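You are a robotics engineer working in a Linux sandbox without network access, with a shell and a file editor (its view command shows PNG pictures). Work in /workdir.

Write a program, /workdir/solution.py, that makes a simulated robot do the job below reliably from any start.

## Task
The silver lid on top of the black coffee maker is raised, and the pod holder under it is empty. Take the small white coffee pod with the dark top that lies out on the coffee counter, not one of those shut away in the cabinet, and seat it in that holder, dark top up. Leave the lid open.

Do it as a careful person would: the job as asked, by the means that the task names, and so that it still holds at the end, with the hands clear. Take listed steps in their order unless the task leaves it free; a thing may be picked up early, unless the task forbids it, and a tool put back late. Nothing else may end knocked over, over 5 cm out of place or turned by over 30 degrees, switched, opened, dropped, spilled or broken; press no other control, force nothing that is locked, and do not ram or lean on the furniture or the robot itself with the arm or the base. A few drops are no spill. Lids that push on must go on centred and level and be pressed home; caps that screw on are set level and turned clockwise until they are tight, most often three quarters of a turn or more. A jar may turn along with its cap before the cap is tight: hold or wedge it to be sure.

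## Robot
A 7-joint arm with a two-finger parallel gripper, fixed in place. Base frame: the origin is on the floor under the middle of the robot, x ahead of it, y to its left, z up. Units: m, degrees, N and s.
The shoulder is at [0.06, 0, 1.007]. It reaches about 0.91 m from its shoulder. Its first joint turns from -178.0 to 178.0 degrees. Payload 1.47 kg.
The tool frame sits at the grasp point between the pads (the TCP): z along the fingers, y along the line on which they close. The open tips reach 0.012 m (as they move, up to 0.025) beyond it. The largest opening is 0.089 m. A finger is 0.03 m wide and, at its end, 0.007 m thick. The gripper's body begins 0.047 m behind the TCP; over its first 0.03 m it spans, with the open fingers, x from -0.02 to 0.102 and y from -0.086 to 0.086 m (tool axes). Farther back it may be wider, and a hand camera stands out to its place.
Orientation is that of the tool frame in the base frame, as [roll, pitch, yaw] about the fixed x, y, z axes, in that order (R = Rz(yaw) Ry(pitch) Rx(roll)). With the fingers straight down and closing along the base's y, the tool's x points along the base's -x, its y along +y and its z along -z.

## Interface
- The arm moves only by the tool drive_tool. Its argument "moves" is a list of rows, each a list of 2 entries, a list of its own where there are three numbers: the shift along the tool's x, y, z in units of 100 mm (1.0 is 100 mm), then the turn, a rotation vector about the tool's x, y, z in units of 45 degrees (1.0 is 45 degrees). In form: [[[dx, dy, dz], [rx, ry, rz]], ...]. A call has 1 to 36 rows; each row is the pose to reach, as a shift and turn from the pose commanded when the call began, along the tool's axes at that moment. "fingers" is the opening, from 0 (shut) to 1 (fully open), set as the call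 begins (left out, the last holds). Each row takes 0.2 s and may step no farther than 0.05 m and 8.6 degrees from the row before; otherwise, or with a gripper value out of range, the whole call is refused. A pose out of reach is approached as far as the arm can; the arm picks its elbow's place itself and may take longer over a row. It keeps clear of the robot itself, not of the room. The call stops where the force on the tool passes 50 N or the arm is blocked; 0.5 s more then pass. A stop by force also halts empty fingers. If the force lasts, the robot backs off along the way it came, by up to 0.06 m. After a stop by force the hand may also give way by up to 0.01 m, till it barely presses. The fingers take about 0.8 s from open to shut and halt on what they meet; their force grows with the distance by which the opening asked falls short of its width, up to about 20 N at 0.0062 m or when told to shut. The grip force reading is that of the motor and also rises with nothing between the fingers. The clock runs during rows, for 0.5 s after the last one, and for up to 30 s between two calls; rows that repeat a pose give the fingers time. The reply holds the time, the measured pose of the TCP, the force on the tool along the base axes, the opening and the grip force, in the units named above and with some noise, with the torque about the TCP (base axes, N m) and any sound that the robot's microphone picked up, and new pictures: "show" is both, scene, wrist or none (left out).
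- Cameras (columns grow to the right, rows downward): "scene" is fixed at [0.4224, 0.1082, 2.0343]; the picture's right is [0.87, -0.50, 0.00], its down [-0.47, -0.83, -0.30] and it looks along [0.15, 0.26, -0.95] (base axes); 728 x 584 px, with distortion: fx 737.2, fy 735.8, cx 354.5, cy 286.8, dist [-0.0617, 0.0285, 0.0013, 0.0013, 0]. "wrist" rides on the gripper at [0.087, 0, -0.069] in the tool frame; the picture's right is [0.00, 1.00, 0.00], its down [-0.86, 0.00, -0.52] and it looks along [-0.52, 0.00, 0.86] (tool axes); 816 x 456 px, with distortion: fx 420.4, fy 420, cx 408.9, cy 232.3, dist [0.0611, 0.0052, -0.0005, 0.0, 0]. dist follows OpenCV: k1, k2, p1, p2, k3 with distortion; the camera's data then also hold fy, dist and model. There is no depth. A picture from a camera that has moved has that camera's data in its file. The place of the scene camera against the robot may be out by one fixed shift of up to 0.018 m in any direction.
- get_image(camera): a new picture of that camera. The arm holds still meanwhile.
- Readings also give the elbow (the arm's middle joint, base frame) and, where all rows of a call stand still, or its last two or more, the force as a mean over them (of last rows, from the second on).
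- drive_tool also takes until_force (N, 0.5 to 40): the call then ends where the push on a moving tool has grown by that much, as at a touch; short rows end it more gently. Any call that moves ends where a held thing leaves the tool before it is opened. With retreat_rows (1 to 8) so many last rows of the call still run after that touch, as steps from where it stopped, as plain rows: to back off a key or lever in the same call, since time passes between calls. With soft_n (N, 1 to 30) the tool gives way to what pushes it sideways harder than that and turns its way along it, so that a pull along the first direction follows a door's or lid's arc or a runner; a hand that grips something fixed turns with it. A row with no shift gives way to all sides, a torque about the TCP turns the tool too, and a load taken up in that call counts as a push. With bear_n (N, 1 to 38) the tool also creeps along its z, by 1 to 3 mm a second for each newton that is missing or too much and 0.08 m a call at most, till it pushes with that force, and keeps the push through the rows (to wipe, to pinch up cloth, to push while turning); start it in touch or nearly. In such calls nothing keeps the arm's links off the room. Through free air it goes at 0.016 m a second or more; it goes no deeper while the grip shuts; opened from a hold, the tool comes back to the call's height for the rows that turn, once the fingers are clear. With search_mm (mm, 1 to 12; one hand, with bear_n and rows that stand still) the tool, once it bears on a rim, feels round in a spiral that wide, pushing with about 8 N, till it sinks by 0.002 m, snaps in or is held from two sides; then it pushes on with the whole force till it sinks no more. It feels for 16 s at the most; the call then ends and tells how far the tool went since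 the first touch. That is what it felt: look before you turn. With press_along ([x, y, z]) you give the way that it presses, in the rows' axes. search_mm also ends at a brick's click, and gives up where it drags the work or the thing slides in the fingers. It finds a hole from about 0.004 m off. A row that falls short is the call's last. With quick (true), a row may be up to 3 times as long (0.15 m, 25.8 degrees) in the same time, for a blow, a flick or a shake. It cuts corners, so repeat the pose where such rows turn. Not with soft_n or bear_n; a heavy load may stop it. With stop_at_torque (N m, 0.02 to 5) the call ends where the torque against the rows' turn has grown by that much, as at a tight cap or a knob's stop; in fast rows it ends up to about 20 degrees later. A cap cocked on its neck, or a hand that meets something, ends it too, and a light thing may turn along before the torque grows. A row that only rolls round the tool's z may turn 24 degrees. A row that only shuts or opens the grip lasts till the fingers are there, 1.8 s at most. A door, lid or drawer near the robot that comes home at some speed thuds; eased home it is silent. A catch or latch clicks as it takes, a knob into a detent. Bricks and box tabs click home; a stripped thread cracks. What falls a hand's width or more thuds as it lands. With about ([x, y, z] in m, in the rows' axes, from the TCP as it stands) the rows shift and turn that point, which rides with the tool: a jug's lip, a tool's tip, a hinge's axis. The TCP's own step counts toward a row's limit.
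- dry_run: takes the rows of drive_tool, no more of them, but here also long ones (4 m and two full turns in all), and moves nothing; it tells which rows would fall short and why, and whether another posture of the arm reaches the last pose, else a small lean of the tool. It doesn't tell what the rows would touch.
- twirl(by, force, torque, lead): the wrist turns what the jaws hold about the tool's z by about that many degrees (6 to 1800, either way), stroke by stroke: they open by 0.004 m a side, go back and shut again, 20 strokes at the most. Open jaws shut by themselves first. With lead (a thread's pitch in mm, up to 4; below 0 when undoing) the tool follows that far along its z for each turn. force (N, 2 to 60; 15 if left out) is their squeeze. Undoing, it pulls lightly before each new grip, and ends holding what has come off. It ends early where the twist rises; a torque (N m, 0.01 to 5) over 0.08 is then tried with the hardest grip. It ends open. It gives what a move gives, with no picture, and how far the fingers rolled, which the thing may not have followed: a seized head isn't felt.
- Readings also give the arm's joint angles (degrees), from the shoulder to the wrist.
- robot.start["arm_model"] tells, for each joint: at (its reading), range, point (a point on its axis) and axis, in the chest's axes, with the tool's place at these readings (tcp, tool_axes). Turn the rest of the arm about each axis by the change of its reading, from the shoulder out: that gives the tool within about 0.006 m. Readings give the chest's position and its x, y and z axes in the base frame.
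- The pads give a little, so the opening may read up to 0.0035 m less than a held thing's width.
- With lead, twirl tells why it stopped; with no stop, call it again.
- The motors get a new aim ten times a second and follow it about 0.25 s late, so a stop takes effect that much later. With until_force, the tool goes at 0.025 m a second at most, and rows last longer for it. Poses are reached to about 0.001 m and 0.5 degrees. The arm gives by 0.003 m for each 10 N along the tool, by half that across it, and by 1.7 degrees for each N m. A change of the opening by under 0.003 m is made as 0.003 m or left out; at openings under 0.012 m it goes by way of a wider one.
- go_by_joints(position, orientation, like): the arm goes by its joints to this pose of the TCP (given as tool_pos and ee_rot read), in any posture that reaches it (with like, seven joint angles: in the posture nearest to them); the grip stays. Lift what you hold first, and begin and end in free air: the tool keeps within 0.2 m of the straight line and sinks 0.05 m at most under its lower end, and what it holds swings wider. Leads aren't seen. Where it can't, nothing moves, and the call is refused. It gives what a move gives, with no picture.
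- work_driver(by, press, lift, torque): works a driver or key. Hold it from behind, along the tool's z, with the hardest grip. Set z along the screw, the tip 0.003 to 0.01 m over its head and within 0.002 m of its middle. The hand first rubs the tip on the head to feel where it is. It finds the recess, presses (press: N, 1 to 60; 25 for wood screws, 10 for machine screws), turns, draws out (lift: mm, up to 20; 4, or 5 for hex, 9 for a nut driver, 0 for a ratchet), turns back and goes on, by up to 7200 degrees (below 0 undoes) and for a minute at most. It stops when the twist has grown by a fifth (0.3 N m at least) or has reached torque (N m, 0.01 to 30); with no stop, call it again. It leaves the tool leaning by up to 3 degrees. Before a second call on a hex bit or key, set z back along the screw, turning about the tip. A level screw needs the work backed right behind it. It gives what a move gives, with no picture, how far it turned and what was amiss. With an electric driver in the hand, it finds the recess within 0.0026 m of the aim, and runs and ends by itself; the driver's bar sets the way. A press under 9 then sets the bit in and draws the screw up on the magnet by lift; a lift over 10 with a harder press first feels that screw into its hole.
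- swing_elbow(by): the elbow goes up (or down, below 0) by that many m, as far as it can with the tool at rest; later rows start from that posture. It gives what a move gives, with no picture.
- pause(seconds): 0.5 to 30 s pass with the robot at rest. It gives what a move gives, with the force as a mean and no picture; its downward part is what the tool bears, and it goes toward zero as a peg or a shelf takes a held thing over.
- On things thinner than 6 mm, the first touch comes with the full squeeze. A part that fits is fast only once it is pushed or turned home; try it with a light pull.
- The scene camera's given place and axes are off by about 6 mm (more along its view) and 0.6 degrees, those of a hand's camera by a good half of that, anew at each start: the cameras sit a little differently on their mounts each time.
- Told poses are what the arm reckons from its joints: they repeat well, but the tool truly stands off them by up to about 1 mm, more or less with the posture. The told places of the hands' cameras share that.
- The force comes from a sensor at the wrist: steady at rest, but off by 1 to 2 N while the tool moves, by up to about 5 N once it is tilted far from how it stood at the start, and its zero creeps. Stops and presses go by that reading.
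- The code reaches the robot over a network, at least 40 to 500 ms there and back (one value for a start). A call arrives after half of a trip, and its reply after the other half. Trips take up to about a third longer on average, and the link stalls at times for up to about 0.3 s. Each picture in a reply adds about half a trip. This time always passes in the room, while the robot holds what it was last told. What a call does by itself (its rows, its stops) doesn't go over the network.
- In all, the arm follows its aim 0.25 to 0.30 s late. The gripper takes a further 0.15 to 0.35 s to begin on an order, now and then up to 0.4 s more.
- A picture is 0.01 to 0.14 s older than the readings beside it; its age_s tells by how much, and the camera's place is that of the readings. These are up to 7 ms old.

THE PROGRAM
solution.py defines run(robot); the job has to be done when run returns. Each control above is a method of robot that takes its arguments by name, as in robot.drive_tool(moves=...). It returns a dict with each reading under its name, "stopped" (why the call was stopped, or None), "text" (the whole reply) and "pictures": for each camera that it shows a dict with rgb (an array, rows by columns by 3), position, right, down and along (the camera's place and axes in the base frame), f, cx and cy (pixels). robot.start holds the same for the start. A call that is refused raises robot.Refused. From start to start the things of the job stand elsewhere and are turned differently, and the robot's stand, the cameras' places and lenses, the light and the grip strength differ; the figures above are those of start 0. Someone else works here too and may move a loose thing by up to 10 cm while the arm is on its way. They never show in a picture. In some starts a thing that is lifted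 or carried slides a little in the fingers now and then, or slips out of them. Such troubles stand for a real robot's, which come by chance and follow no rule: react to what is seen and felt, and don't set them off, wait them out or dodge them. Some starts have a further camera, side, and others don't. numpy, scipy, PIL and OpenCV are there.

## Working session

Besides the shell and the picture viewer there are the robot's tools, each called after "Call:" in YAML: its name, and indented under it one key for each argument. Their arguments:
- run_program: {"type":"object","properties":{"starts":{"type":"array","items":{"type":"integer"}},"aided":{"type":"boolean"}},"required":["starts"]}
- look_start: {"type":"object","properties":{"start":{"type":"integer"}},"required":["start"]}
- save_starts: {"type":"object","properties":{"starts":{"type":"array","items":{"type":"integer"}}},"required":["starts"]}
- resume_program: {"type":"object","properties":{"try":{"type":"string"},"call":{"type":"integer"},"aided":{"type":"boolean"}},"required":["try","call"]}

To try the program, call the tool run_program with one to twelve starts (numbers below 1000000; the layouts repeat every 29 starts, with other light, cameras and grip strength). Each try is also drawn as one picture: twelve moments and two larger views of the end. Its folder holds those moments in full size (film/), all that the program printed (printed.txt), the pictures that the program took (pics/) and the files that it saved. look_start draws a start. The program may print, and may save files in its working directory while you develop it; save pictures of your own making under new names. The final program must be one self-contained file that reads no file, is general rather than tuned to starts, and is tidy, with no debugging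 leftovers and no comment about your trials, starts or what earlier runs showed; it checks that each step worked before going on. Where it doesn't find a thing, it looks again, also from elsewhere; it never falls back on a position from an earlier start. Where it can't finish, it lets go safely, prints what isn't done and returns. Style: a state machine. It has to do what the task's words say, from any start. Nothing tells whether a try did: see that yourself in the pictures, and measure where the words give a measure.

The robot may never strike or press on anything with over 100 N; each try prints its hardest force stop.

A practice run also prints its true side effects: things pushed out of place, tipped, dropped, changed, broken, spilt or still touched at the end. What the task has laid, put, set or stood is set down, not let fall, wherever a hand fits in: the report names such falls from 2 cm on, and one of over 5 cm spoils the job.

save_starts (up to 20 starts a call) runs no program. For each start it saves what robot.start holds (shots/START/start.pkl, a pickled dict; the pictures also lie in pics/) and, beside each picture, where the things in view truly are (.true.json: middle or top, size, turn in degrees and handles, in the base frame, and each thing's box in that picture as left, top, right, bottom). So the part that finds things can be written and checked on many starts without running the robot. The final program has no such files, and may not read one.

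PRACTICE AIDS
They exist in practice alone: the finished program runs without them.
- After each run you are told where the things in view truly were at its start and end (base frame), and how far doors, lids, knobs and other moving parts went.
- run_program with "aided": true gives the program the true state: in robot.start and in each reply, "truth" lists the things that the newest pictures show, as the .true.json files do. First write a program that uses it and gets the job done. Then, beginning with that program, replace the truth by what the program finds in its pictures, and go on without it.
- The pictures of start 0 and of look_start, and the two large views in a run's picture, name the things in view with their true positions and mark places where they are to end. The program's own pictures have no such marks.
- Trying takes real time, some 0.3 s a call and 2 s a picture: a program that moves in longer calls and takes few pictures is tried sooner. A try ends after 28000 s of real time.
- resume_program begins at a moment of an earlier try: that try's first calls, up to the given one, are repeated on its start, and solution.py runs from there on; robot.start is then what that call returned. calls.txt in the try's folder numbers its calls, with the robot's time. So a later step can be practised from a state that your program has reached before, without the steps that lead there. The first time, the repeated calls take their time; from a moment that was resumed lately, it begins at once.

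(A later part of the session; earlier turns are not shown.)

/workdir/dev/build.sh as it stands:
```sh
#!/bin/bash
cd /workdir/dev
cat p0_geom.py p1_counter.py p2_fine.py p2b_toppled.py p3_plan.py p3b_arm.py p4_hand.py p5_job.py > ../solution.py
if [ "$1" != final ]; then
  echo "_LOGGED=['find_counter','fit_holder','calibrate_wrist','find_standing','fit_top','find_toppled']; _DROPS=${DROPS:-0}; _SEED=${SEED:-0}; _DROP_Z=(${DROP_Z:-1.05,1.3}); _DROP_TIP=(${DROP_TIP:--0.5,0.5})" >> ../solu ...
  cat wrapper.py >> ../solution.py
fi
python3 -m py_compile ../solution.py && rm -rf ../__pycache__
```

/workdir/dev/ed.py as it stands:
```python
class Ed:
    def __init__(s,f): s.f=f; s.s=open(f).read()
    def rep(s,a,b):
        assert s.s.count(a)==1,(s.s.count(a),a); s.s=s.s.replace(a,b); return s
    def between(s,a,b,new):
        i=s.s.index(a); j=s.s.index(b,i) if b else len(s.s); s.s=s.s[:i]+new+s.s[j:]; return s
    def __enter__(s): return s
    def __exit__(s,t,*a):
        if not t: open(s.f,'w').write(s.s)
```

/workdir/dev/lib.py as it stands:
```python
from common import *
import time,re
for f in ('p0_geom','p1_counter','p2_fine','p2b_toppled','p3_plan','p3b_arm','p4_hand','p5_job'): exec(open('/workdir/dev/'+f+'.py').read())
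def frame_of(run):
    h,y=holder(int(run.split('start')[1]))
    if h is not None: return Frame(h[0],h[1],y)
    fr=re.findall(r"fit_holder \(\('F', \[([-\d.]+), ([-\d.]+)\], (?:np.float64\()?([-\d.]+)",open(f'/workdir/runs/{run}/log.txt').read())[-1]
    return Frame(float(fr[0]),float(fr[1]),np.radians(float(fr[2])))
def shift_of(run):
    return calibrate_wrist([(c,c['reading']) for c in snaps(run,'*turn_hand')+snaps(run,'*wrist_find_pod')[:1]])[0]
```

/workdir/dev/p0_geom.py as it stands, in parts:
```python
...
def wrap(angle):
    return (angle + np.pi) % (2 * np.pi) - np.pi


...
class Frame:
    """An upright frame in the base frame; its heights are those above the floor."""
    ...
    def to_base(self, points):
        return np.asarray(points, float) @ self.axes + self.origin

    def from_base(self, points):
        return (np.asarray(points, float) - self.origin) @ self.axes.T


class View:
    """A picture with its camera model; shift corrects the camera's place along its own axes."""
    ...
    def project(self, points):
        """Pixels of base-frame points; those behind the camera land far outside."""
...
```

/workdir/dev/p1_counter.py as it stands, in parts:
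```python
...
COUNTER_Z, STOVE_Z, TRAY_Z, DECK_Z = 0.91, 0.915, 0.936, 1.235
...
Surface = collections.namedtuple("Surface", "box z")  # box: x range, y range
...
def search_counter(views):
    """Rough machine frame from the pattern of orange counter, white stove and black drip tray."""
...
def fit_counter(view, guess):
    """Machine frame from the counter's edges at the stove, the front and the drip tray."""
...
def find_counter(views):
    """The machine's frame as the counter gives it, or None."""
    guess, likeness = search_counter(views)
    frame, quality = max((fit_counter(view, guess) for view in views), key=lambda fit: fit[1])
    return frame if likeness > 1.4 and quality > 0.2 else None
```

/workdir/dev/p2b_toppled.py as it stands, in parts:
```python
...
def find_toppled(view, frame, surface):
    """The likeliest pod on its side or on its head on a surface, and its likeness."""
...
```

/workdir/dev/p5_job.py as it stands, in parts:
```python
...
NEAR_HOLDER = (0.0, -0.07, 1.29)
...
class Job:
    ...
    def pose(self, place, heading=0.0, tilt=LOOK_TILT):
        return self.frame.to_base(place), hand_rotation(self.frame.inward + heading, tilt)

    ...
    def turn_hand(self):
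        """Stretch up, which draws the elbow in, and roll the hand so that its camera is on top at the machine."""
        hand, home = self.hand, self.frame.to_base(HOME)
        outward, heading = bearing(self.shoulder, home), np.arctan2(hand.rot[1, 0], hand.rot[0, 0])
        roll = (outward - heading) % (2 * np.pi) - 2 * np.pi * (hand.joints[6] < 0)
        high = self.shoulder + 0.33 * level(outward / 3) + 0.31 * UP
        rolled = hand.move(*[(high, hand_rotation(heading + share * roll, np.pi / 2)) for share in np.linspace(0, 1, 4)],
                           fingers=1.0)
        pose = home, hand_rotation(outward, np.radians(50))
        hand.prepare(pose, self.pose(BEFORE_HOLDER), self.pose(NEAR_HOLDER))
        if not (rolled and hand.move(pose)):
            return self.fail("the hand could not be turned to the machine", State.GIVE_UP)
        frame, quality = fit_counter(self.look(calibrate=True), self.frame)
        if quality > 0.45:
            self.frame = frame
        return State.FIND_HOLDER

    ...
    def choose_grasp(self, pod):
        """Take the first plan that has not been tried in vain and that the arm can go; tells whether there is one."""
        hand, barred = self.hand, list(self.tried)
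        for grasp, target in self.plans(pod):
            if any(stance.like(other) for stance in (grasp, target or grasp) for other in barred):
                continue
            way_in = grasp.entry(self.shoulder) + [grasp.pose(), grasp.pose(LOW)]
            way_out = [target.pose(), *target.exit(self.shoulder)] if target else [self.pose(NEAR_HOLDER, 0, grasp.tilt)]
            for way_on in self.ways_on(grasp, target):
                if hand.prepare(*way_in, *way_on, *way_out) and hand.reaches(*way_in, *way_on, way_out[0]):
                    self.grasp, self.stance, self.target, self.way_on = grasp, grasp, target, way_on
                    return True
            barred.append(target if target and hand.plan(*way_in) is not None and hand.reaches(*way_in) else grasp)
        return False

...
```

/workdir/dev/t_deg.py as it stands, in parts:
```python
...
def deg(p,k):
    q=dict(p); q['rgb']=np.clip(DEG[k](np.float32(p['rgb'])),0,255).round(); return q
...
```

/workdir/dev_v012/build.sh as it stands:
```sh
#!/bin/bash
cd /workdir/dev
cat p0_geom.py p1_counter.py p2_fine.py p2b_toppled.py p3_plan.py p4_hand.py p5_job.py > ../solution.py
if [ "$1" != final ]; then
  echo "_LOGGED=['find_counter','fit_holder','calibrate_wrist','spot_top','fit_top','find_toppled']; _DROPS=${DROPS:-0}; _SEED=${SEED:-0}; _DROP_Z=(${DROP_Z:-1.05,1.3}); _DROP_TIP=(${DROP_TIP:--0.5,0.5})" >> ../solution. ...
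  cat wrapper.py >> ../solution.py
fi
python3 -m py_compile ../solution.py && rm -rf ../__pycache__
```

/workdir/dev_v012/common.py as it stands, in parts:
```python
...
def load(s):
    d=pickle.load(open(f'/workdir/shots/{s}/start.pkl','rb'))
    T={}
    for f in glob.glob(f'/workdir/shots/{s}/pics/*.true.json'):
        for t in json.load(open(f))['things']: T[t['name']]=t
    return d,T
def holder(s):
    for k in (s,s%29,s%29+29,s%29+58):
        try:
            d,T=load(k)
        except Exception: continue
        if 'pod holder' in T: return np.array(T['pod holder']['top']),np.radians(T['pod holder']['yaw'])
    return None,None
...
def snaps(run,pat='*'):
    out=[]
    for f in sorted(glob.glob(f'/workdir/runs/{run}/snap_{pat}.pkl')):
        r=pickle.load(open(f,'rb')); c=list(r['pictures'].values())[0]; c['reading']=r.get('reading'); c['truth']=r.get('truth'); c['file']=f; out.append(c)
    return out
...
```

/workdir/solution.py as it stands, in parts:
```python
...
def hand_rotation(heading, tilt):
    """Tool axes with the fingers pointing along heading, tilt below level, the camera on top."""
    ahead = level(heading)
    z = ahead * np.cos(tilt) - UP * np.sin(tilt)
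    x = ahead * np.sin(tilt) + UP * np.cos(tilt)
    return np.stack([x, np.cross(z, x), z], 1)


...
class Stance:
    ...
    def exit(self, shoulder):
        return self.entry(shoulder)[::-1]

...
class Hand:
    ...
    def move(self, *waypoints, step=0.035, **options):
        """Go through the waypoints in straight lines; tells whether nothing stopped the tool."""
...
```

```bash
cd /workdir/dev && cat > t_counter2.py <<'E'
from t_deg import *
def truth(s):
    d,T=load(s)
    if 'pod holder' in T: return np.array(T['pod holder']['top']),np.radians(T['pod holder']['yaw'])
    for k in range(s%29,160,29):
        try: T=load(k)[1]
        except Exception: continue
        if 'pod holder' in T: return np.array(T['pod holder']['top']),np.radians(T['pod holder']['yaw'])
    if s%29==24: return np.array([.687,.33,1.2]),-np.pi/4
def one(a):
    s,k=a; d,T=load(s); h,y=truth(s); views=[View(deg(p,k)) for c,p in d['pictures'].items() if c!='wrist']
    G,sc=search_counter(views); F,q=max((fit_counter(v,G) for v in views),key=lambda f:f[1])
    return s,k,np.linalg.norm((F.origin-h)[:2])*1e3,abs(np.degrees(wrap(F.yaw-y))),sc,q,len(views)
if __name__=='__main__':
    from multiprocessing import Pool
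    ks=os.environ.get('K','none,dark,bright,green,cool').split(','); S=list(range(40))+list(range(100,160))
    with Pool(2) as p: R=p.map(one,[(s,k) for k in ks for s in (S if k=='none' else S[40:])])
    for k in ks:
        r=[x for x in R if x[1]==k]; A=np.array([x[2:6] for x in r])
        print(k,len(r),np.percentile(A,[0,5,50,95,100],axis=0).T.round(2).tolist())
        print('   bad',[(x[0],x[6],round(x[2]),round(x[4],2),round(x[5],2)) for x in r if x[2]>35 or x[4]<1.4 or x[5]<.2])
E
time OMP_NUM_THREADS=1 python3 t_counter2.py
```

```text
none 100 [[0.5, 3.06, 12.73, 25.01, 28.45], [0.0, 0.0, 0.28, 0.71, 0.71], [1.68, 2.0, 2.5, 2.88, 3.01], [0.35, 0.47, 0.58, 0.68, 0.77]]
   bad []
dark 60 [[2.42, 3.52, 12.43, 22.68, 26.27], [0.0, 0.0, 0.15, 0.58, 1.86], [1.17, 1.37, 2.12, 2.51, 2.94], [0.31, 0.4, 0.53, 0.63, 0.66]]
   bad [(103, 2, 20, np.float64(1.38), 0.45), (104, 2, 8, np.float64(1.25), 0.4), (127, 2, 8, np.float64(1.17), 0.31), (137, 2, 18, np.float64(1.38), 0.45), (151, 2, 7, np.float64(1.4), 0.32), (158, 2, 16, np.float64(1.35), 0.52)]
bright 60 [[0.9, 2.42, 14.01, 24.89, 31.08], [0.0, 0.0, 0.28, 0.71, 1.0], [1.47, 1.79, 2.39, 2.91, 2.93], [0.39, 0.44, 0.56, 0.62, 0.72]]
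   bad []
green 60 [[1.28, 2.54, 12.91, 21.67, 28.3], [0.0, 0.0, 0.15, 0.71, 1.29], [1.06, 1.48, 2.15, 2.59, 2.79], [0.28, 0.39, 0.5, 0.63, 0.72]]
   bad [(142, 2, 14, np.float64(1.06), 0.4)]
cool 60 [[0.42, 3.32, 12.79, 24.52, 27.91], [0.0, 0.0, 0.15, 0.57, 1.29], [1.39, 1.69, 2.36, 2.8, 2.93], [0.33, 0.41, 0.53, 0.65, 0.71]]
   bad [(142, 2, 15, np.float64(1.39), 0.44)]
real	1m54.683s
user	3m31.591s
sys	0m12.091s
```

```bash
cd /workdir/dev && cat > t_cover2.py <<'E'
from t_counter2 import *
def one(s):
    d,T=load(s); h,y=truth(s); F=Frame(h[0],h[1],y); views=[]
    for c,p in d['pictures'].items():
        if c=='wrist': continue
        V=View(p); P=F.to_base([[-.42,-.45,.91],[.12,-.45,.91],[.12,0,.91],[-.42,0,.91]]); cv2.fillConvexPoly(V.rgb,np.int32(V.project(P)),(150,150,150)); views.append(V)
    G,sc=search_counter(views); F,q=max((fit_counter(v,G) for v in views),key=lambda f:f[1])
    return round(sc,2),round(q,2),round(np.linalg.norm((F.origin-h)[:2])*1e3)
from multiprocessing import Pool
with Pool(2) as p: R=p.map(one,range(100,160))
print(sorted([tuple(map(float,r)) for r in R])[::-1][:12])
E
OMP_NUM_THREADS=1 python3 t_cover2.py
```

```text
[(1.2, 0.08, 1263.0), (0.82, 0.11, 161.0), (0.82, 0.11, 161.0), (0.81, 0.11, 157.0), (0.81, 0.06, 1152.0), (0.76, 0.11, 155.0), (0.74, 0.04, 238.0), (0.72, 0.12, 214.0), (0.69, 0.13, 203.0), (0.69, 0.01, 99.0), (0.68, 0.09, 163.0), (0.67, 0.12, 218.0)]
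```

```bash
cd /workdir/dev && cat > t_top3.py <<'E'
from t_deg import *
def cases():
    for d in sorted(glob.glob('/workdir/runs/01[356]_start*')+glob.glob('/workdir/runs/021_start*')):
        run=d.split('/')[-1]; last=[]; sh=None
        for c in snaps(run):
            tr=[t for t in c['truth'] or [] if t['name']=='coffee pod']
            if tr and tr[0]['tilt']>40 and "find_pod" in c["file"]:
                key=(tuple(np.round(np.array(tr[0]['centre'])/.03)),tuple(np.round(np.array(c['position'])/.05)))
                if key not in last:
                    last.append(key); sh=shift_of(run) if sh is None else sh; yield run,c['file'],sh,np.array(tr[0]['centre']),tr[0]['tilt']
def one(a):
    (run,f,sh,p,tilt),k=a; F=frame_of(run); v=View(deg(list(pickle.load(open(f,'rb'))['pictures'].values())[0],k),sh); q=F.from_base(p)
    g=TRAY_Z if q[2]>.945 else STOVE_Z if q[0]>.078 else COUNTER_Z
    pod,l=find_toppled(v,F,Surface((q[0]-.012,q[0]+.012,q[1]-.012,q[1]+.012),g))
    return k,run[4:],f.split('snap_')[1][:2],tilt,round(l,2),pod and round(np.degrees(pod.lean)),pod and round(1000*np.linalg.norm(pod.centre-p),1)
if __name__=='__main__':
    from multiprocessing import Pool
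    C=list(cases()); ks=os.environ.get('K','none,blur,dark,bright,warm,cool,dbw').split(',')
    with Pool(2) as p: R=p.map(one,[(c,k) for k in ks for c in C])
    for k in ks:
        r=[x for x in R if x[0]==k]; print(k,len(r),'pass',sum(x[4]>.85 for x in r),'wrong',sum(x[4]>.85 and (x[6]>6 or abs(x[5]-x[3])>30) for x in r),np.percentile([x[4] for x in r],[10,25,50]).round(2))
E
time OMP_NUM_THREADS=1 python3 t_top3.py
```

```text
none 68 pass 55 wrong 3 [0.39 0.92 0.99]
blur 68 pass 54 wrong 2 [0.39 0.94 0.98]
dark 68 pass 46 wrong 1 [0.36 0.8  0.98]
bright 68 pass 55 wrong 3 [0.41 0.93 1.  ]
warm 68 pass 54 wrong 3 [0.36 0.91 0.99]
cool 68 pass 55 wrong 3 [0.4  0.93 0.99]
dbw 68 pass 51 wrong 2 [0.35 0.87 0.97]
real	0m48.162s
user	1m27.019s
sys	0m3.136s
```

```bash
cd /workdir/dev && python3 - <<'E'
from ed import Ed
with Ed('p1_counter.py') as e:
    e.rep("likeness > 1.4 and quality > 0.2","likeness > 1.0 and quality > 0.2")
s=open('p0_geom.py').read()
if not s.startswith('"""'):
    open('p0_geom.py','w').write('''"""Take the coffee pod from the counter and seat it, dark top up, in the coffee maker's open holder.

The fixed cameras give the counter's place; the wrist camera then finds the holder and the pod. The hand takes the
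pod by its rim from a low angle, measures it in the fingers, lowers it into the holder and looks at the result. A pod
that has been moved or has slipped out is looked for anew, and one that has toppled is stood up first.
"""

'''+s)
E
./build.sh final && awk 'length>120{print FILENAME": "FNR": "length}' p*.py; python3 -m pyflakes ../solution.py 2>&1 | head; python3 -m pycodestyle --max-line-length=120 ../solution.py 2>&1 | head; K=none,dark,bright,green,dbw OMP_NUM_THREADS=1 python3 t_deg.py 020 021 022
```

```text
p5_job.py: 155: 121
p5_job.py: 238: 121
python3.13: No module named pyflakes
python3.13: No module named pycodestyle
                  none         dark       bright        green          dbw
cal_q        0.54/0.64    0.52/0.62    0.55/0.65    0.54/0.64    0.52/0.61
cal_err       0.0/-0.0     0.4/-0.0     0.4/-0.0     0.2/-0.0      0.4/0.1
cnt_q        0.59/0.65    0.33/0.58    0.50/0.59    0.35/0.56    0.54/0.67
cnt_err       12.8/4.5     12.7/2.9     15.0/8.0     12.0/4.5      8.7/3.3
hold_q       1.04/1.11    1.01/1.06    1.06/1.13    1.04/1.11    0.95/1.01
hold2_q      0.90/1.00    0.86/0.95    0.92/1.02    0.90/1.00    0.85/0.95
hold_err       2.6/1.1      2.5/1.1      2.6/1.0      2.6/1.1      2.4/1.2
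find         1.04/1.07    0.99/1.05    1.04/1.06    1.05/1.07    0.93/1.00
free         1.00/1.00    1.00/1.00    0.86/1.00    0.88/1.00    1.00/1.00
app          0.63/0.91    0.52/0.82    0.70/0.95    0.61/0.90    0.53/0.83
app_err        2.7/1.4      2.8/1.4      2.7/1.4      2.7/1.4      2.7/1.5
car_err        2.0/0.9      2.1/0.9      2.0/0.9      2.0/0.9      2.1/0.9
car_tilt       4.2/2.1      3.7/2.1      4.3/2.3      4.0/2.2      4.7/2.2
ins_err        1.8/0.9      1.8/1.0      1.8/0.9      1.8/0.9      1.8/0.7
ins_tilt       3.4/1.0      3.0/1.5      3.1/1.0      3.0/1.1      4.1/1.1
ver_err        3.3/1.6      3.6/1.8      2.9/1.7      3.4/1.6      2.7/1.5
ver_tilt       1.3/0.6      1.3/0.6      1.3/0.5      1.2/0.7      1.1/0.5
```

```bash
cd /workdir/dev && python3 - <<'E'
from ed import Ed
with Ed('p5_job.py') as e:
    e.rep("""        rolled = hand.move(*[(high, hand_rotation(heading + share * roll, np.pi / 2)) for share in np.linspace(0, 1, 4)],
                           fingers=1.0)
""","""        stages = [(high, hand_rotation(heading + share * roll, np.pi / 2)) for share in np.linspace(0, 1, 4)]
        rolled = hand.move(*stages, fingers=1.0)
""")
    e.rep("""            way_out = [target.pose(), *target.exit(self.shoulder)] if target else [self.pose(NEAR_HOLDER, 0, grasp.tilt)]
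""","""            at_holder = self.pose(NEAR_HOLDER, tilt=grasp.tilt)
            way_out = [target.pose(), *target.exit(self.shoulder)] if target else [at_holder]
""")
E
./build.sh final && awk 'length>120{print FNR": "length}' ../solution.py; python3 - <<'E'
import ast,collections,re
src=open('/workdir/solution.py').read(); t=ast.parse(src); words=collections.Counter(re.findall(r'\w+',src))
defs=set()
for n in ast.walk(t):
    if isinstance(n,(ast.FunctionDef,ast.ClassDef)): defs.add(n.name)
    if isinstance(n,ast.Name) and isinstance(n.ctx,ast.Store): defs.add(n.id)
    if isinstance(n,ast.Attribute) and isinstance(n.ctx,ast.Store): defs.add(n.attr)
    if isinstance(n,ast.alias): defs.add(n.asname or n.name)
print([d for d in defs if words[d]==1])
for f in ast.walk(t):
    if isinstance(f,ast.FunctionDef):
        st={n.id for n in ast.walk(f) if isinstance(n,ast.Name) and isinstance(n.ctx,ast.Store)}|{a.arg for a in f.args.args}
        ld={n.id for n in ast.walk(f) if isinstance(n,ast.Name) and isinstance(n.ctx,ast.Load)}
        if st-ld-{'_','self'}: print(f.name,st-ld-{'_','self'})
print(len(src.split('\n')))
E
./build.sh
```

```text
['verify', 'insert', 'carry', 'approach', 'give_up', 'find_holder', 'find_pod', 'turn_hand']
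search_counter {'layer'}
1224
```

Call:
run_program:
  starts: [42,53,200,201,202,203,204,205,206,207,208,209]
  aided: true

```text
start 42: the program ran to its end; ended at 58 s after 36 calls; force stops 0; side effects: none; picture: runs/026_start42/film.png
truly, at the start (base frame, m): coffee pod middle [0.417, 0.245, 0.926], turned -34.0 degrees; pod holder top [0.652, 0.365, 1.2], turned -45.0 degrees; toothpick jar middle [0.311, 0.269, 0.953], turned -45.0 degrees; oven light switch middle [0.436, -0.021, 0.828], slid to -0.0 (shut 0.0, open 0.014); front left burner knob middle [0.486, -0.073, 0.838], turned to 0.0 degrees (shut 0.0, open 200.0); coffee stop key middle [0.496, 0.411, 1.239], slid to -0.0 (shut 0.0, open 0.003); front left burner grate middle [0.656, -0.006, 0.932], turned -45.0 degrees
truly, at the end (base frame, m): coffee pod middle [0.652, 0.365, 1.216], turned -38.0 degrees; pod holder top [0.652, 0.365, 1.2], turned -45.0 degrees; coffee stop key middle [0.496, 0.411, 1.239], slid to -0.0 (shut 0.0, open 0.003); cup key middle [0.475, 0.432, 1.239], slid to -0.0 (shut 0.0, open 0.003); pot key middle [0.454, 0.454, 1.239], slid to -0.0 (shut 0.0, open 0.003); pod lid middle [0.691, 0.412, 1.323], turned to 85.0 degrees (shut 0.0, open 85.0); filter drawer middle [0.531, 0.457, 1.177], slid to 0.0 (shut 0.0, open 0.125); coffee maker middle [0.636, 0.46, 1.086], turned -45.0 degrees; coffee carafe middle [0.538, 0.462, 1.011], turned 55.0 degrees; water tank middle [0.77, 0.431, 1.102], turned -45.0 degrees; toothpick jar middle [0.311, 0.269, 0.953], turned -45.0 degrees; house rules magnet middle [0.183, 0.453, 1.455], turned 45.0 degrees; mug middle [0.341, 0.447, 0.961], turned -70.0 degrees; coffee measure middle [0.499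, 0.654, 1.136], turned -45.0 degrees
truly, parts that move: oven light switch slides from 0 (shut) to 14 (open) mm: -0 at the start, -0 to -0 on the way, -0 at the end; front left burner knob turns from 0 (shut) to 200 (open) degrees: 0 at the start, 0 to 0 on the way, 0 at the end; coffee stop key slides from 0 (shut) to 3 (open) mm: -0 at the start, -0 to -0 on the way, -0 at the end; cup key slides from 0 (shut) to 3 (open) mm: -0 at the start, -0 to -0 on the way, -0 at the end; pot key slides from 0 (shut) to 3 (open) mm: -0 at the start, -0 to -0 on the way, -0 at the end; filter drawer slides from 0 (shut) to 125 (open) mm: 0 at the start, 0 to 0 on the way, 0 at the end; pod lid turns from 0 (shut) to 85 (open) degrees: 85 at the start, 85 to 85 on the way, 85 at the end; oven timer dial turns from 0 (shut) to 270 (open) degrees: 0 at the start, 0 to 0 on the way, 0 at the end
The pod is seated in the holder, dark top up.
{} 0 []

start 53: the program ran to its end; ended at 61 s after 36 calls; force stops 0; side effects: none; picture: runs/026_start53/film.png
truly, at the start (base frame, m): coffee pod middle [0.482, 0.269, 0.926], turned -123.0 degrees; toothpick jar middle [0.346, 0.233, 0.953], turned -45.0 degrees; oven light switch middle [0.471, -0.056, 0.828], slid to -0.0 (shut 0.0, open 0.014); coffee stop key middle [0.531, 0.376, 1.239], slid to -0.0 (shut 0.0, open 0.003); cup key middle [0.51, 0.397, 1.239], slid to -0.0 (shut 0.0, open 0.003); tall mug middle [0.261, 0.345, 0.974], turned -107.0 degrees; front left burner knob middle [0.521, -0.108, 0.838], turned to 0.0 degrees (shut 0.0, open 200.0)
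truly, at the end (base frame, m): coffee pod middle [0.686, 0.329, 1.216], turned -161.0 degrees; coffee stop key middle [0.531, 0.376, 1.239], slid to -0.0 (shut 0.0, open 0.003); cup key middle [0.51, 0.397, 1.239], slid to -0.0 (shut 0.0, open 0.003); pot key middle [0.489, 0.418, 1.239], slid to -0.0 (shut 0.0, open 0.003); pod lid middle [0.726, 0.377, 1.323], turned to 85.0 degrees (shut 0.0, open 85.0); filter drawer middle [0.566, 0.422, 1.177], slid to 0.0 (shut 0.0, open 0.125); coffee maker middle [0.671, 0.425, 1.086], turned -45.0 degrees; coffee carafe middle [0.574, 0.427, 1.011], turned 55.0 degrees; water tank middle [0.805, 0.395, 1.102], turned -45.0 degrees; toothpick jar middle [0.346, 0.233, 0.953], turned -45.0 degrees; house rules magnet middle [0.219, 0.418, 1.455], turned 45.0 degrees; mug middle [0.376, 0.412, 0.961], turned -70.0 degrees
truly, parts that move: oven light switch slides from 0 (shut) to 14 (open) mm: -0 at the start, -0 to -0 on the way, -0 at the end; coffee stop key slides from 0 (shut) to 3 (open) mm: -0 at the start, -0 to -0 on the way, -0 at the end; cup key slides from 0 (shut) to 3 (open) mm: -0 at the start, -0 to -0 on the way, -0 at the end; front left burner knob turns from 0 (shut) to 200 (open) degrees: 0 at the start, 0 to 0 on the way, 0 at the end; pot key slides from 0 (shut) to 3 (open) mm: -0 at the start, -0 to -0 on the way, -0 at the end; filter drawer slides from 0 (shut) to 125 (open) mm: 0 at the start, 0 to 0 on the way, 0 at the end; pod lid turns from 0 (shut) to 85 (open) degrees: 85 at the start, 85 to 85 on the way, 85 at the end; oven timer dial turns from 0 (shut) to 270 (open) degrees: 0 at the start, 0 to 0 on the way, 0 at the end
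The pod is seated in the holder, dark top up.
{} 0 []

start 200: the program ran to its end; ended at 62 s after 34 calls; force stops 0; side effects: none; picture: runs/026_start200/film.png
truly, at the start (base frame, m): coffee pod middle [0.535, 0.111, 0.926], turned -160.0 degrees; pod holder top [0.723, 0.365, 1.2], turned -45.0 degrees; toothpick jar middle [0.382, 0.269, 0.953], turned -45.0 degrees; tall mug middle [0.296, 0.38, 0.974], turned -107.0 degrees; coffee stop key middle [0.567, 0.411, 1.239], slid to -0.0 (shut 0.0, open 0.003); cup key middle [0.546, 0.432, 1.239], slid to -0.0 (shut 0.0, open 0.003); pot key middle [0.524, 0.454, 1.239], slid to -0.0 (shut 0.0, open 0.003); house rules magnet middle [0.254, 0.453, 1.455], turned 45.0 degrees
truly, at the end (base frame, m): coffee pod middle [0.721, 0.365, 1.216], turned -144.0 degrees; pod holder top [0.723, 0.365, 1.2], turned -45.0 degrees; coffee stop key middle [0.567, 0.411, 1.239], slid to -0.0 (shut 0.0, open 0.003); cup key middle [0.546, 0.432, 1.239], slid to -0.0 (shut 0.0, open 0.003); pot key middle [0.524, 0.454, 1.239], slid to -0.0 (shut 0.0, open 0.003); pod lid middle [0.761, 0.412, 1.323], turned to 85.0 degrees (shut 0.0, open 85.0); filter drawer middle [0.601, 0.457, 1.177], slid to 0.0 (shut 0.0, open 0.125); coffee maker middle [0.706, 0.46, 1.086], turned -45.0 degrees; coffee carafe middle [0.609, 0.462, 1.011], turned 55.0 degrees; water tank middle [0.841, 0.431, 1.102], turned -45.0 degrees; toothpick jar middle [0.382, 0.269, 0.953], turned -45.0 degrees; house rules magnet middle [0.254, 0.453, 1.455], turned 45.0 degrees; mug middle [0.412, 0.447, 0.961], turned -70.0 degrees
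truly, parts that move: coffee stop key slides from 0 (shut) to 3 (open) mm: -0 at the start, -0 to -0 on the way, -0 at the end; cup key slides from 0 (shut) to 3 (open) mm: -0 at the start, -0 to -0 on the way, -0 at the end; pot key slides from 0 (shut) to 3 (open) mm: -0 at the start, -0 to -0 on the way, -0 at the end; filter drawer slides from 0 (shut) to 125 (open) mm: 0 at the start, 0 to 0 on the way, 0 at the end; pod lid turns from 0 (shut) to 85 (open) degrees: 85 at the start, 85 to 85 on the way, 85 at the end; oven timer dial turns from 0 (shut) to 270 (open) degrees: 0 at the start, 0 to 0 on the way, 0 at the end; oven light switch slides from 0 (shut) to 14 (open) mm: -0 at the start, -0 to -0 on the way, -0 at the end; front left burner knob turns from 0 (shut) to 200 (open) degrees: 0 at the start, 0 to 0 on the way, 0 at the end
The pod is seated in the holder, dark top up.
{} 0 []

start 201: the program ran to its end; ended at 56 s after 36 calls; force stops 0; side effects: none; picture: runs/026_start201/film.png
truly, at the start (base frame, m): coffee pod middle [0.528, 0.165, 0.926], turned -64.0 degrees; pod holder top [0.652, 0.365, 1.2], turned -45.0 degrees; toothpick jar middle [0.311, 0.269, 0.953], turned -45.0 degrees; oven light switch middle [0.436, -0.021, 0.828], slid to -0.0 (shut 0.0, open 0.014); front left burner knob middle [0.486, -0.073, 0.838], turned to 0.0 degrees (shut 0.0, open 200.0); front left burner grate middle [0.656, -0.006, 0.932], turned -45.0 degrees
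truly, at the end (base frame, m): coffee pod middle [0.653, 0.364, 1.216], turned -54.0 degrees; pod holder top [0.652, 0.365, 1.2], turned -45.0 degrees; coffee stop key middle [0.496, 0.411, 1.239], slid to -0.0 (shut 0.0, open 0.003); cup key middle [0.475, 0.432, 1.239], slid to -0.0 (shut 0.0, open 0.003); pot key middle [0.454, 0.454, 1.239], slid to -0.0 (shut 0.0, open 0.003); pod lid middle [0.691, 0.412, 1.323], turned to 85.0 degrees (shut 0.0, open 85.0); filter drawer middle [0.531, 0.457, 1.177], slid to 0.0 (shut 0.0, open 0.125); coffee maker middle [0.636, 0.46, 1.086], turned -45.0 degrees; coffee carafe middle [0.538, 0.462, 1.011], turned 55.0 degrees; water tank middle [0.77, 0.431, 1.102], turned -45.0 degrees; toothpick jar middle [0.311, 0.269, 0.953], turned -45.0 degrees; house rules magnet middle [0.183, 0.453, 1.455], turned 45.0 degrees; mug middle [0.341, 0.447, 0.961], turned -70.0 degrees; coffee measure middle [0.499, 0.654, 1.136], turned -45.0 degrees
truly, parts that move: oven light switch slides from 0 (shut) to 14 (open) mm: -0 at the start, -0 to -0 on the way, -0 at the end; front left burner knob turns from 0 (shut) to 200 (open) degrees: 0 at the start, 0 to 0 on the way, 0 at the end; coffee stop key slides from 0 (shut) to 3 (open) mm: -0 at the start, -0 to -0 on the way, -0 at the end; cup key slides from 0 (shut) to 3 (open) mm: -0 at the start, -0 to -0 on the way, -0 at the end; pot key slides from 0 (shut) to 3 (open) mm: -0 at the start, -0 to -0 on the way, -0 at the end; filter drawer slides from 0 (shut) to 125 (open) mm: 0 at the start, 0 to 0 on the way, 0 at the end; pod lid turns from 0 (shut) to 85 (open) degrees: 85 at the start, 85 to 85 on the way, 85 at the end; oven timer dial turns from 0 (shut) to 270 (open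) degrees: 0 at the start, 0 to 0 on the way, 0 at the end
The pod is seated in the holder, dark top up.
{} 0 []

start 202: the program ran to its end; ended at 52 s after 35 calls; force stops 0; side effects: none; picture: runs/026_start202/film.png
truly, at the start (base frame, m): coffee pod middle [0.598, 0.3, 0.926], turned -130.0 degrees; pod holder top [0.687, 0.4, 1.2], turned -45.0 degrees; toothpick jar middle [0.346, 0.304, 0.953], turned -45.0 degrees; oven light switch middle [0.471, 0.014, 0.828], slid to -0.0 (shut 0.0, open 0.014); front left burner knob middle [0.521, -0.038, 0.838], turned to 0.0 degrees (shut 0.0, open 200.0)
truly, at the end (base frame, m): coffee pod middle [0.687, 0.399, 1.216], turned -127.0 degrees; pod holder top [0.687, 0.4, 1.2], turned -45.0 degrees; coffee stop key middle [0.531, 0.447, 1.239], slid to -0.0 (shut 0.0, open 0.003); cup key middle [0.51, 0.468, 1.239], slid to -0.0 (shut 0.0, open 0.003); pot key middle [0.489, 0.489, 1.239], slid to -0.0 (shut 0.0, open 0.003); pod lid middle [0.726, 0.447, 1.323], turned to 85.0 degrees (shut 0.0, open 85.0); filter drawer middle [0.566, 0.492, 1.177], slid to 0.0 (shut 0.0, open 0.125); coffee maker middle [0.671, 0.496, 1.086], turned -45.0 degrees; coffee carafe middle [0.574, 0.497, 1.011], turned 55.0 degrees; water tank middle [0.805, 0.466, 1.102], turned -45.0 degrees; toothpick jar middle [0.346, 0.304, 0.953], turned -45.0 degrees; house rules magnet middle [0.219, 0.488, 1.455], turned 45.0 degrees; mug middle [0.376, 0.482, 0.961], turned -70.0 degrees
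truly, parts that move: oven light switch slides from 0 (shut) to 14 (open) mm: -0 at the start, -0 to -0 on the way, -0 at the end; front left burner knob turns from 0 (shut) to 200 (open) degrees: 0 at the start, 0 to 0 on the way, 0 at the end; coffee stop key slides from 0 (shut) to 3 (open) mm: -0 at the start, -0 to -0 on the way, -0 at the end; cup key slides from 0 (shut) to 3 (open) mm: -0 at the start, -0 to -0 on the way, -0 at the end; pot key slides from 0 (shut) to 3 (open) mm: -0 at the start, -0 to -0 on the way, -0 at the end; filter drawer slides from 0 (shut) to 125 (open) mm: 0 at the start, 0 to 0 on the way, 0 at the end; pod lid turns from 0 (shut) to 85 (open) degrees: 85 at the start, 85 to 85 on the way, 85 at the end; oven timer dial turns from 0 (shut) to 270 (open) degrees: 0 at the start, 0 to 0 on the way, 0 at the end
The pod is seated in the holder, dark top up.
{} 0 []

start 203: the program ran to its end; ended at 66 s after 37 calls; force stops 0; side effects: none; picture: runs/026_start203/film.png
truly, at the start (base frame, m): coffee pod middle [0.472, 0.158, 0.926], turned -158.0 degrees; pod holder top [0.652, 0.365, 1.2], turned -45.0 degrees; toothpick jar middle [0.311, 0.269, 0.953], turned -45.0 degrees; oven light switch middle [0.436, -0.021, 0.828], slid to -0.0 (shut 0.0, open 0.014); front left burner knob middle [0.486, -0.073, 0.838], turned to 0.0 degrees (shut 0.0, open 200.0); front left burner grate middle [0.656, -0.006, 0.932], turned -45.0 degrees
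truly, at the end (base frame, m): coffee pod middle [0.653, 0.365, 1.216], turned 161.0 degrees; pod holder top [0.652, 0.365, 1.2], turned -45.0 degrees; coffee stop key middle [0.496, 0.411, 1.239], slid to -0.0 (shut 0.0, open 0.003); cup key middle [0.475, 0.432, 1.239], slid to -0.0 (shut 0.0, open 0.003); pot key middle [0.454, 0.454, 1.239], slid to -0.0 (shut 0.0, open 0.003); pod lid middle [0.691, 0.412, 1.323], turned to 85.0 degrees (shut 0.0, open 85.0); filter drawer middle [0.531, 0.457, 1.177], slid to 0.0 (shut 0.0, open 0.125); coffee maker middle [0.636, 0.46, 1.086], turned -45.0 degrees; coffee carafe middle [0.538, 0.462, 1.011], turned 55.0 degrees; water tank middle [0.77, 0.431, 1.102], turned -45.0 degrees; toothpick jar middle [0.311, 0.269, 0.953], turned -45.0 degrees; mug middle [0.341, 0.447, 0.961], turned -70.0 degrees; coffee measure middle [0.499, 0.654, 1.136], turned -45.0 degrees
truly, parts that move: oven light switch slides from 0 (shut) to 14 (open) mm: -0 at the start, -0 to -0 on the way, -0 at the end; front left burner knob turns from 0 (shut) to 200 (open) degrees: 0 at the start, 0 to 0 on the way, 0 at the end; coffee stop key slides from 0 (shut) to 3 (open) mm: -0 at the start, -0 to -0 on the way, -0 at the end; cup key slides from 0 (shut) to 3 (open) mm: -0 at the start, -0 to -0 on the way, -0 at the end; pot key slides from 0 (shut) to 3 (open) mm: -0 at the start, -0 to -0 on the way, -0 at the end; filter drawer slides from 0 (shut) to 125 (open) mm: 0 at the start, 0 to 0 on the way, 0 at the end; pod lid turns from 0 (shut) to 85 (open) degrees: 85 at the start, 85 to 85 on the way, 85 at the end; oven timer dial turns from 0 (shut) to 270 (open) degrees: 0 at the start, 0 to 0 on the way, 0 at the end
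The pod is seated in the holder, dark top up.
{} 0 []

start 204: the program ran to its end; ended at 47 s after 39 calls; force stops 0; side effects: none; picture: runs/026_start204/film.png
truly, at the start (base frame, m): coffee pod middle [0.17, 0.562, 0.926], turned -39.0 degrees; pod holder top [0.253, 0.819, 1.2], turned 0.0 degrees
truly, at the end (base frame, m): coffee pod middle [0.253, 0.817, 1.216], turned -48.0 degrees; pod holder top [0.253, 0.819, 1.2], turned 0.0 degrees; coffee stop key middle [0.11, 0.742, 1.239], slid to -0.0 (shut 0.0, open 0.003); cup key middle [0.08, 0.742, 1.239], slid to -0.0 (shut 0.0, open 0.003); pot key middle [0.05, 0.742, 1.239], slid to -0.0 (shut 0.0, open 0.003); pod lid middle [0.247, 0.88, 1.323], turned to 85.0 degrees (shut 0.0, open 85.0); filter drawer middle [0.102, 0.798, 1.177], slid to 0.0 (shut 0.0, open 0.125); coffee maker middle [0.174, 0.875, 1.086], turned 0.0 degrees; coffee carafe middle [0.104, 0.807, 1.011], turned 100.0 degrees; water tank middle [0.29, 0.949, 1.102], turned 0.0 degrees; toothpick jar middle [0.08, 0.51, 0.953], turned 0.0 degrees; house rules magnet middle [-0.141, 0.55, 1.455], turned 90.0 degrees; mug middle [-0.025, 0.657, 0.961], turned -25.0 degrees; coffee measure middle [-0.06, 0.915, 1.136], turned 0.0 degrees
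truly, parts that move: coffee stop key slides from 0 (shut) to 3 (open) mm: -0 at the start, -0 to -0 on the way, -0 at the end; cup key slides from 0 (shut) to 3 (open) mm: -0 at the start, -0 to -0 on the way, -0 at the end; pot key slides from 0 (shut) to 3 (open) mm: -0 at the start, -0 to -0 on the way, -0 at the end; filter drawer slides from 0 (shut) to 125 (open) mm: 0 at the start, 0 to 0 on the way, 0 at the end; pod lid turns from 0 (shut) to 85 (open) degrees: 85 at the start, 85 to 85 on the way, 85 at the end; oven timer dial turns from 0 (shut) to 270 (open) degrees: 0 at the start, 0 to 0 on the way, 0 at the end; oven light switch slides from 0 (shut) to 14 (open) mm: -0 at the start, -0 to -0 on the way, -0 at the end; front left burner knob turns from 0 (shut) to 200 (open) degrees: 0 at the start, 0 to 0 on the way, 0 at the end
The pod is seated in the holder, dark top up.
{} 0 []

start 205: the program ran to its end; ended at 53 s after 35 calls; force stops 0; side effects: none; picture: runs/026_start205/film.png
truly, at the start (base frame, m): coffee pod middle [0.474, 0.257, 0.926], turned -113.0 degrees; pod holder top [0.723, 0.365, 1.2], turned -45.0 degrees; toothpick jar middle [0.382, 0.269, 0.953], turned -45.0 degrees; oven light switch middle [0.507, -0.021, 0.828], slid to -0.0 (shut 0.0, open 0.014)
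truly, at the end (base frame, m): coffee pod middle [0.724, 0.362, 1.216], turned -166.0 degrees; pod holder top [0.723, 0.365, 1.2], turned -45.0 degrees; coffee stop key middle [0.567, 0.411, 1.239], slid to -0.0 (shut 0.0, open 0.003); cup key middle [0.546, 0.432, 1.239], slid to -0.0 (shut 0.0, open 0.003); pot key middle [0.524, 0.454, 1.239], slid to -0.0 (shut 0.0, open 0.003); pod lid middle [0.761, 0.412, 1.323], turned to 85.0 degrees (shut 0.0, open 85.0); filter drawer middle [0.601, 0.457, 1.177], slid to 0.0 (shut 0.0, open 0.125); coffee maker middle [0.706, 0.46, 1.086], turned -45.0 degrees; coffee carafe middle [0.609, 0.462, 1.011], turned 55.0 degrees; water tank middle [0.841, 0.431, 1.102], turned -45.0 degrees; toothpick jar middle [0.382, 0.269, 0.953], turned -45.0 degrees; house rules magnet middle [0.254, 0.453, 1.455], turned 45.0 degrees; mug middle [0.412, 0.447, 0.961], turned -70.0 degrees; coffee measure middle [0.569, 0.654, 1.136], turned -45.0 degrees
truly, parts that move: oven light switch slides from 0 (shut) to 14 (open) mm: -0 at the start, -0 to -0 on the way, -0 at the end; coffee stop key slides from 0 (shut) to 3 (open) mm: -0 at the start, -0 to -0 on the way, -0 at the end; cup key slides from 0 (shut) to 3 (open) mm: -0 at the start, -0 to -0 on the way, -0 at the end; pot key slides from 0 (shut) to 3 (open) mm: -0 at the start, -0 to -0 on the way, -0 at the end; filter drawer slides from 0 (shut) to 125 (open) mm: 0 at the start, 0 to 0 on the way, 0 at the end; pod lid turns from 0 (shut) to 85 (open) degrees: 85 at the start, 85 to 85 on the way, 85 at the end; oven timer dial turns from 0 (shut) to 270 (open) degrees: 0 at the start, 0 to 0 on the way, 0 at the end; front left burner knob turns from 0 (shut) to 200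 (open) degrees: 0 at the start, 0 to 0 on the way, 0 at the end
The pod is seated in the holder, dark top up.
{} 0 []

start 206: the program ran to its end; ended at 61 s after 35 calls; force stops 0; side effects: none; picture: runs/026_start206/film.png
truly, at the start (base frame, m): coffee pod middle [0.427, 0.163, 0.926], turned 43.0 degrees; pod holder top [0.687, 0.4, 1.2], turned -45.0 degrees; toothpick jar middle [0.346, 0.304, 0.953], turned -45.0 degrees; oven light switch middle [0.471, 0.014, 0.828], slid to -0.0 (shut 0.0, open 0.014); front left burner knob middle [0.521, -0.038, 0.838], turned to 0.0 degrees (shut 0.0, open 200.0)
truly, at the end (base frame, m): coffee pod middle [0.684, 0.401, 1.216], turned 21.0 degrees; pod holder top [0.687, 0.4, 1.2], turned -45.0 degrees; coffee stop key middle [0.531, 0.447, 1.239], slid to -0.0 (shut 0.0, open 0.003); cup key middle [0.51, 0.468, 1.239], slid to -0.0 (shut 0.0, open 0.003); pot key middle [0.489, 0.489, 1.239], slid to -0.0 (shut 0.0, open 0.003); pod lid middle [0.726, 0.447, 1.323], turned to 85.0 degrees (shut 0.0, open 85.0); filter drawer middle [0.566, 0.492, 1.177], slid to 0.0 (shut 0.0, open 0.125); coffee maker middle [0.671, 0.496, 1.086], turned -45.0 degrees; coffee carafe middle [0.574, 0.497, 1.011], turned 55.0 degrees; water tank middle [0.805, 0.466, 1.102], turned -45.0 degrees; toothpick jar middle [0.346, 0.304, 0.953], turned -45.0 degrees; house rules magnet middle [0.219, 0.488, 1.455], turned 45.0 degrees; mug middle [0.376, 0.482, 0.961], turned -70.0 degrees; coffee measure middle [0.534, 0.689, 1.136], turned -45.0 degrees
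truly, parts that move: oven light switch slides from 0 (shut) to 14 (open) mm: -0 at the start, -0 to -0 on the way, -0 at the end; front left burner knob turns from 0 (shut) to 200 (open) degrees: 0 at the start, 0 to 0 on the way, 0 at the end; coffee stop key slides from 0 (shut) to 3 (open) mm: -0 at the start, -0 to -0 on the way, -0 at the end; cup key slides from 0 (shut) to 3 (open) mm: -0 at the start, -0 to -0 on the way, -0 at the end; pot key slides from 0 (shut) to 3 (open) mm: -0 at the start, -0 to -0 on the way, -0 at the end; filter drawer slides from 0 (shut) to 125 (open) mm: 0 at the start, 0 to 0 on the way, 0 at the end; pod lid turns from 0 (shut) to 85 (open) degrees: 85 at the start, 85 to 85 on the way, 85 at the end; oven timer dial turns from 0 (shut) to 270 (open) degrees: 0 at the start, 0 to 0 on the way, 0 at the end
The pod is seated in the holder, dark top up.
{} 0 []

start 207: the program ran to its end; ended at 53 s after 39 calls; force stops 0; side effects: none; picture: runs/026_start207/film.png
truly, at the start (base frame, m): coffee pod middle [0.161, 0.627, 0.926], turned -11.0 degrees; pod holder top [0.203, 0.819, 1.2], turned 0.0 degrees
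truly, at the end (base frame, m): coffee pod middle [0.202, 0.819, 1.216], turned -8.0 degrees; pod holder top [0.203, 0.819, 1.2], turned 0.0 degrees; coffee stop key middle [0.06, 0.742, 1.239], slid to -0.0 (shut 0.0, open 0.003); cup key middle [0.03, 0.742, 1.239], slid to -0.0 (shut 0.0, open 0.003); pot key middle [0.0, 0.742, 1.239], slid to -0.0 (shut 0.0, open 0.003); pod lid middle [0.197, 0.88, 1.323], turned to 85.0 degrees (shut 0.0, open 85.0); filter drawer middle [0.052, 0.798, 1.177], slid to 0.0 (shut 0.0, open 0.125); coffee maker middle [0.124, 0.875, 1.086], turned 0.0 degrees; coffee carafe middle [0.054, 0.807, 1.011], turned 100.0 degrees; water tank middle [0.24, 0.949, 1.102], turned 0.0 degrees; toothpick jar middle [0.03, 0.51, 0.953], turned 0.0 degrees; house rules magnet middle [-0.191, 0.55, 1.455], turned 90.0 degrees; mug middle [-0.075, 0.657, 0.961], turned -25.0 degrees; coffee measure middle [-0.11, 0.915, 1.136], turned 0.0 degrees
truly, parts that move: coffee stop key slides from 0 (shut) to 3 (open) mm: -0 at the start, -0 to -0 on the way, -0 at the end; cup key slides from 0 (shut) to 3 (open) mm: -0 at the start, -0 to -0 on the way, -0 at the end; pot key slides from 0 (shut) to 3 (open) mm: -0 at the start, -0 to -0 on the way, -0 at the end; filter drawer slides from 0 (shut) to 125 (open) mm: 0 at the start, 0 to 0 on the way, 0 at the end; pod lid turns from 0 (shut) to 85 (open) degrees: 85 at the start, 85 to 85 on the way, 85 at the end; oven timer dial turns from 0 (shut) to 270 (open) degrees: 0 at the start, 0 to 0 on the way, 0 at the end; front left burner knob turns from 0 (shut) to 200 (open) degrees: 0 at the start, 0 to 0 on the way, 0 at the end; oven light switch slides from 0 (shut) to 14 (open) mm: -0 at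 the start, -0 to -0 on the way, -0 at the end
The pod is seated in the holder, dark top up.
{} 0 []

start 208: the program ran to its end; ended at 54 s after 37 calls; force stops 0; side effects: none; picture: runs/026_start208/film.png
truly, at the start (base frame, m): coffee pod middle [0.495, 0.173, 0.926], turned -108.0 degrees; pod holder top [0.758, 0.4, 1.2], turned -45.0 degrees; toothpick jar middle [0.417, 0.304, 0.953], turned -45.0 degrees
truly, at the end (base frame, m): coffee pod middle [0.757, 0.399, 1.216], turned -126.0 degrees; pod holder top [0.758, 0.4, 1.2], turned -45.0 degrees; coffee stop key middle [0.602, 0.447, 1.239], slid to -0.0 (shut 0.0, open 0.003); cup key middle [0.581, 0.468, 1.239], slid to -0.0 (shut 0.0, open 0.003); pot key middle [0.56, 0.489, 1.239], slid to -0.0 (shut 0.0, open 0.003); pod lid middle [0.797, 0.447, 1.323], turned to 85.0 degrees (shut 0.0, open 85.0); filter drawer middle [0.637, 0.492, 1.177], slid to 0.0 (shut 0.0, open 0.125); coffee maker middle [0.742, 0.496, 1.086], turned -45.0 degrees; coffee carafe middle [0.644, 0.497, 1.011], turned 55.0 degrees; water tank middle [0.876, 0.466, 1.102], turned -45.0 degrees; toothpick jar middle [0.417, 0.304, 0.953], turned -45.0 degrees; house rules magnet middle [0.289, 0.488, 1.455], turned 45.0 degrees; mug middle [0.447, 0.482, 0.961], turned -70.0 degrees; coffee measure middle [0.605, 0.689, 1.136], turned -45.0 degrees
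truly, parts that move: coffee stop key slides from 0 (shut) to 3 (open) mm: -0 at the start, -0 to -0 on the way, -0 at the end; cup key slides from 0 (shut) to 3 (open) mm: -0 at the start, -0 to -0 on the way, -0 at the end; pot key slides from 0 (shut) to 3 (open) mm: -0 at the start, -0 to -0 on the way, -0 at the end; filter drawer slides from 0 (shut) to 125 (open) mm: 0 at the start, 0 to 0 on the way, 0 at the end; pod lid turns from 0 (shut) to 85 (open) degrees: 85 at the start, 85 to 85 on the way, 85 at the end; oven timer dial turns from 0 (shut) to 270 (open) degrees: 0 at the start, 0 to 0 on the way, 0 at the end; oven light switch slides from 0 (shut) to 14 (open) mm: -0 at the start, -0 to -0 on the way, -0 at the end; front left burner knob turns from 0 (shut) to 200 (open) degrees: 0 at the start, 0 to 0 on the way, 0 at the end
The pod is seated in the holder, dark top up.
{} 0 []

start 209: the program ran to its end; ended at 61 s after 35 calls; force stops 0; side effects: none; picture: runs/026_start209/film.png
truly, at the start (base frame, m): coffee pod middle [0.291, 0.265, 0.927], turned 116.0 degrees; pod holder top [0.652, 0.436, 1.2], turned -45.0 degrees; front left burner grate middle [0.656, 0.065, 0.932], turned -45.0 degrees; front left burner knob middle [0.486, -0.002, 0.838], turned to 0.0 degrees (shut 0.0, open 200.0); oven light switch middle [0.436, 0.05, 0.828], slid to -0.0 (shut 0.0, open 0.014); toothpick jar middle [0.311, 0.339, 0.953], turned -45.0 degrees; back left burner knob middle [0.543, -0.06, 0.838], turned to 0.0 degrees (shut 0.0, open 200.0); coffee stop key middle [0.496, 0.482, 1.239], slid to -0.0 (shut 0.0, open 0.003)
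truly, at the end (base frame, m): coffee pod middle [0.655, 0.437, 1.216], turned 55.0 degrees; pod holder top [0.652, 0.436, 1.2], turned -45.0 degrees; coffee stop key middle [0.496, 0.482, 1.239], slid to -0.0 (shut 0.0, open 0.003); cup key middle [0.475, 0.503, 1.239], slid to -0.0 (shut 0.0, open 0.003); pot key middle [0.454, 0.524, 1.239], slid to -0.0 (shut 0.0, open 0.003); pod lid middle [0.691, 0.483, 1.323], turned to 85.0 degrees (shut 0.0, open 85.0); filter drawer middle [0.531, 0.528, 1.177], slid to 0.0 (shut 0.0, open 0.125); coffee maker middle [0.636, 0.531, 1.086], turned -45.0 degrees; coffee carafe middle [0.538, 0.533, 1.011], turned 55.0 degrees; water tank middle [0.77, 0.501, 1.102], turned -45.0 degrees; toothpick jar middle [0.311, 0.339, 0.953], turned -45.0 degrees; house rules magnet middle [0.183, 0.524, 1.455], turned 45.0 degrees; mug middle [0.341, 0.518, 0.961], turned -70.0 degrees; coffee measure middle [0.499, 0.725, 1.136], turned -45.0 degrees
truly, parts that move: front left burner knob turns from 0 (shut) to 200 (open) degrees: 0 at the start, 0 to 0 on the way, 0 at the end; oven light switch slides from 0 (shut) to 14 (open) mm: -0 at the start, -0 to -0 on the way, -0 at the end; back left burner knob turns from 0 (shut) to 200 (open) degrees: 0 at the start, 0 to 0 on the way, 0 at the end; coffee stop key slides from 0 (shut) to 3 (open) mm: -0 at the start, -0 to -0 on the way, -0 at the end; cup key slides from 0 (shut) to 3 (open) mm: -0 at the start, -0 to -0 on the way, -0 at the end; pot key slides from 0 (shut) to 3 (open) mm: -0 at the start, -0 to -0 on the way, -0 at the end; filter drawer slides from 0 (shut) to 125 (open) mm: 0 at the start, 0 to 0 on the way, 0 at the end; pod lid turns from 0 (shut) to 85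 (open) degrees: 85 at the start, 85 to 85 on the way, 85 at the end
The pod is seated in the holder, dark top up.
{} 0 []
```

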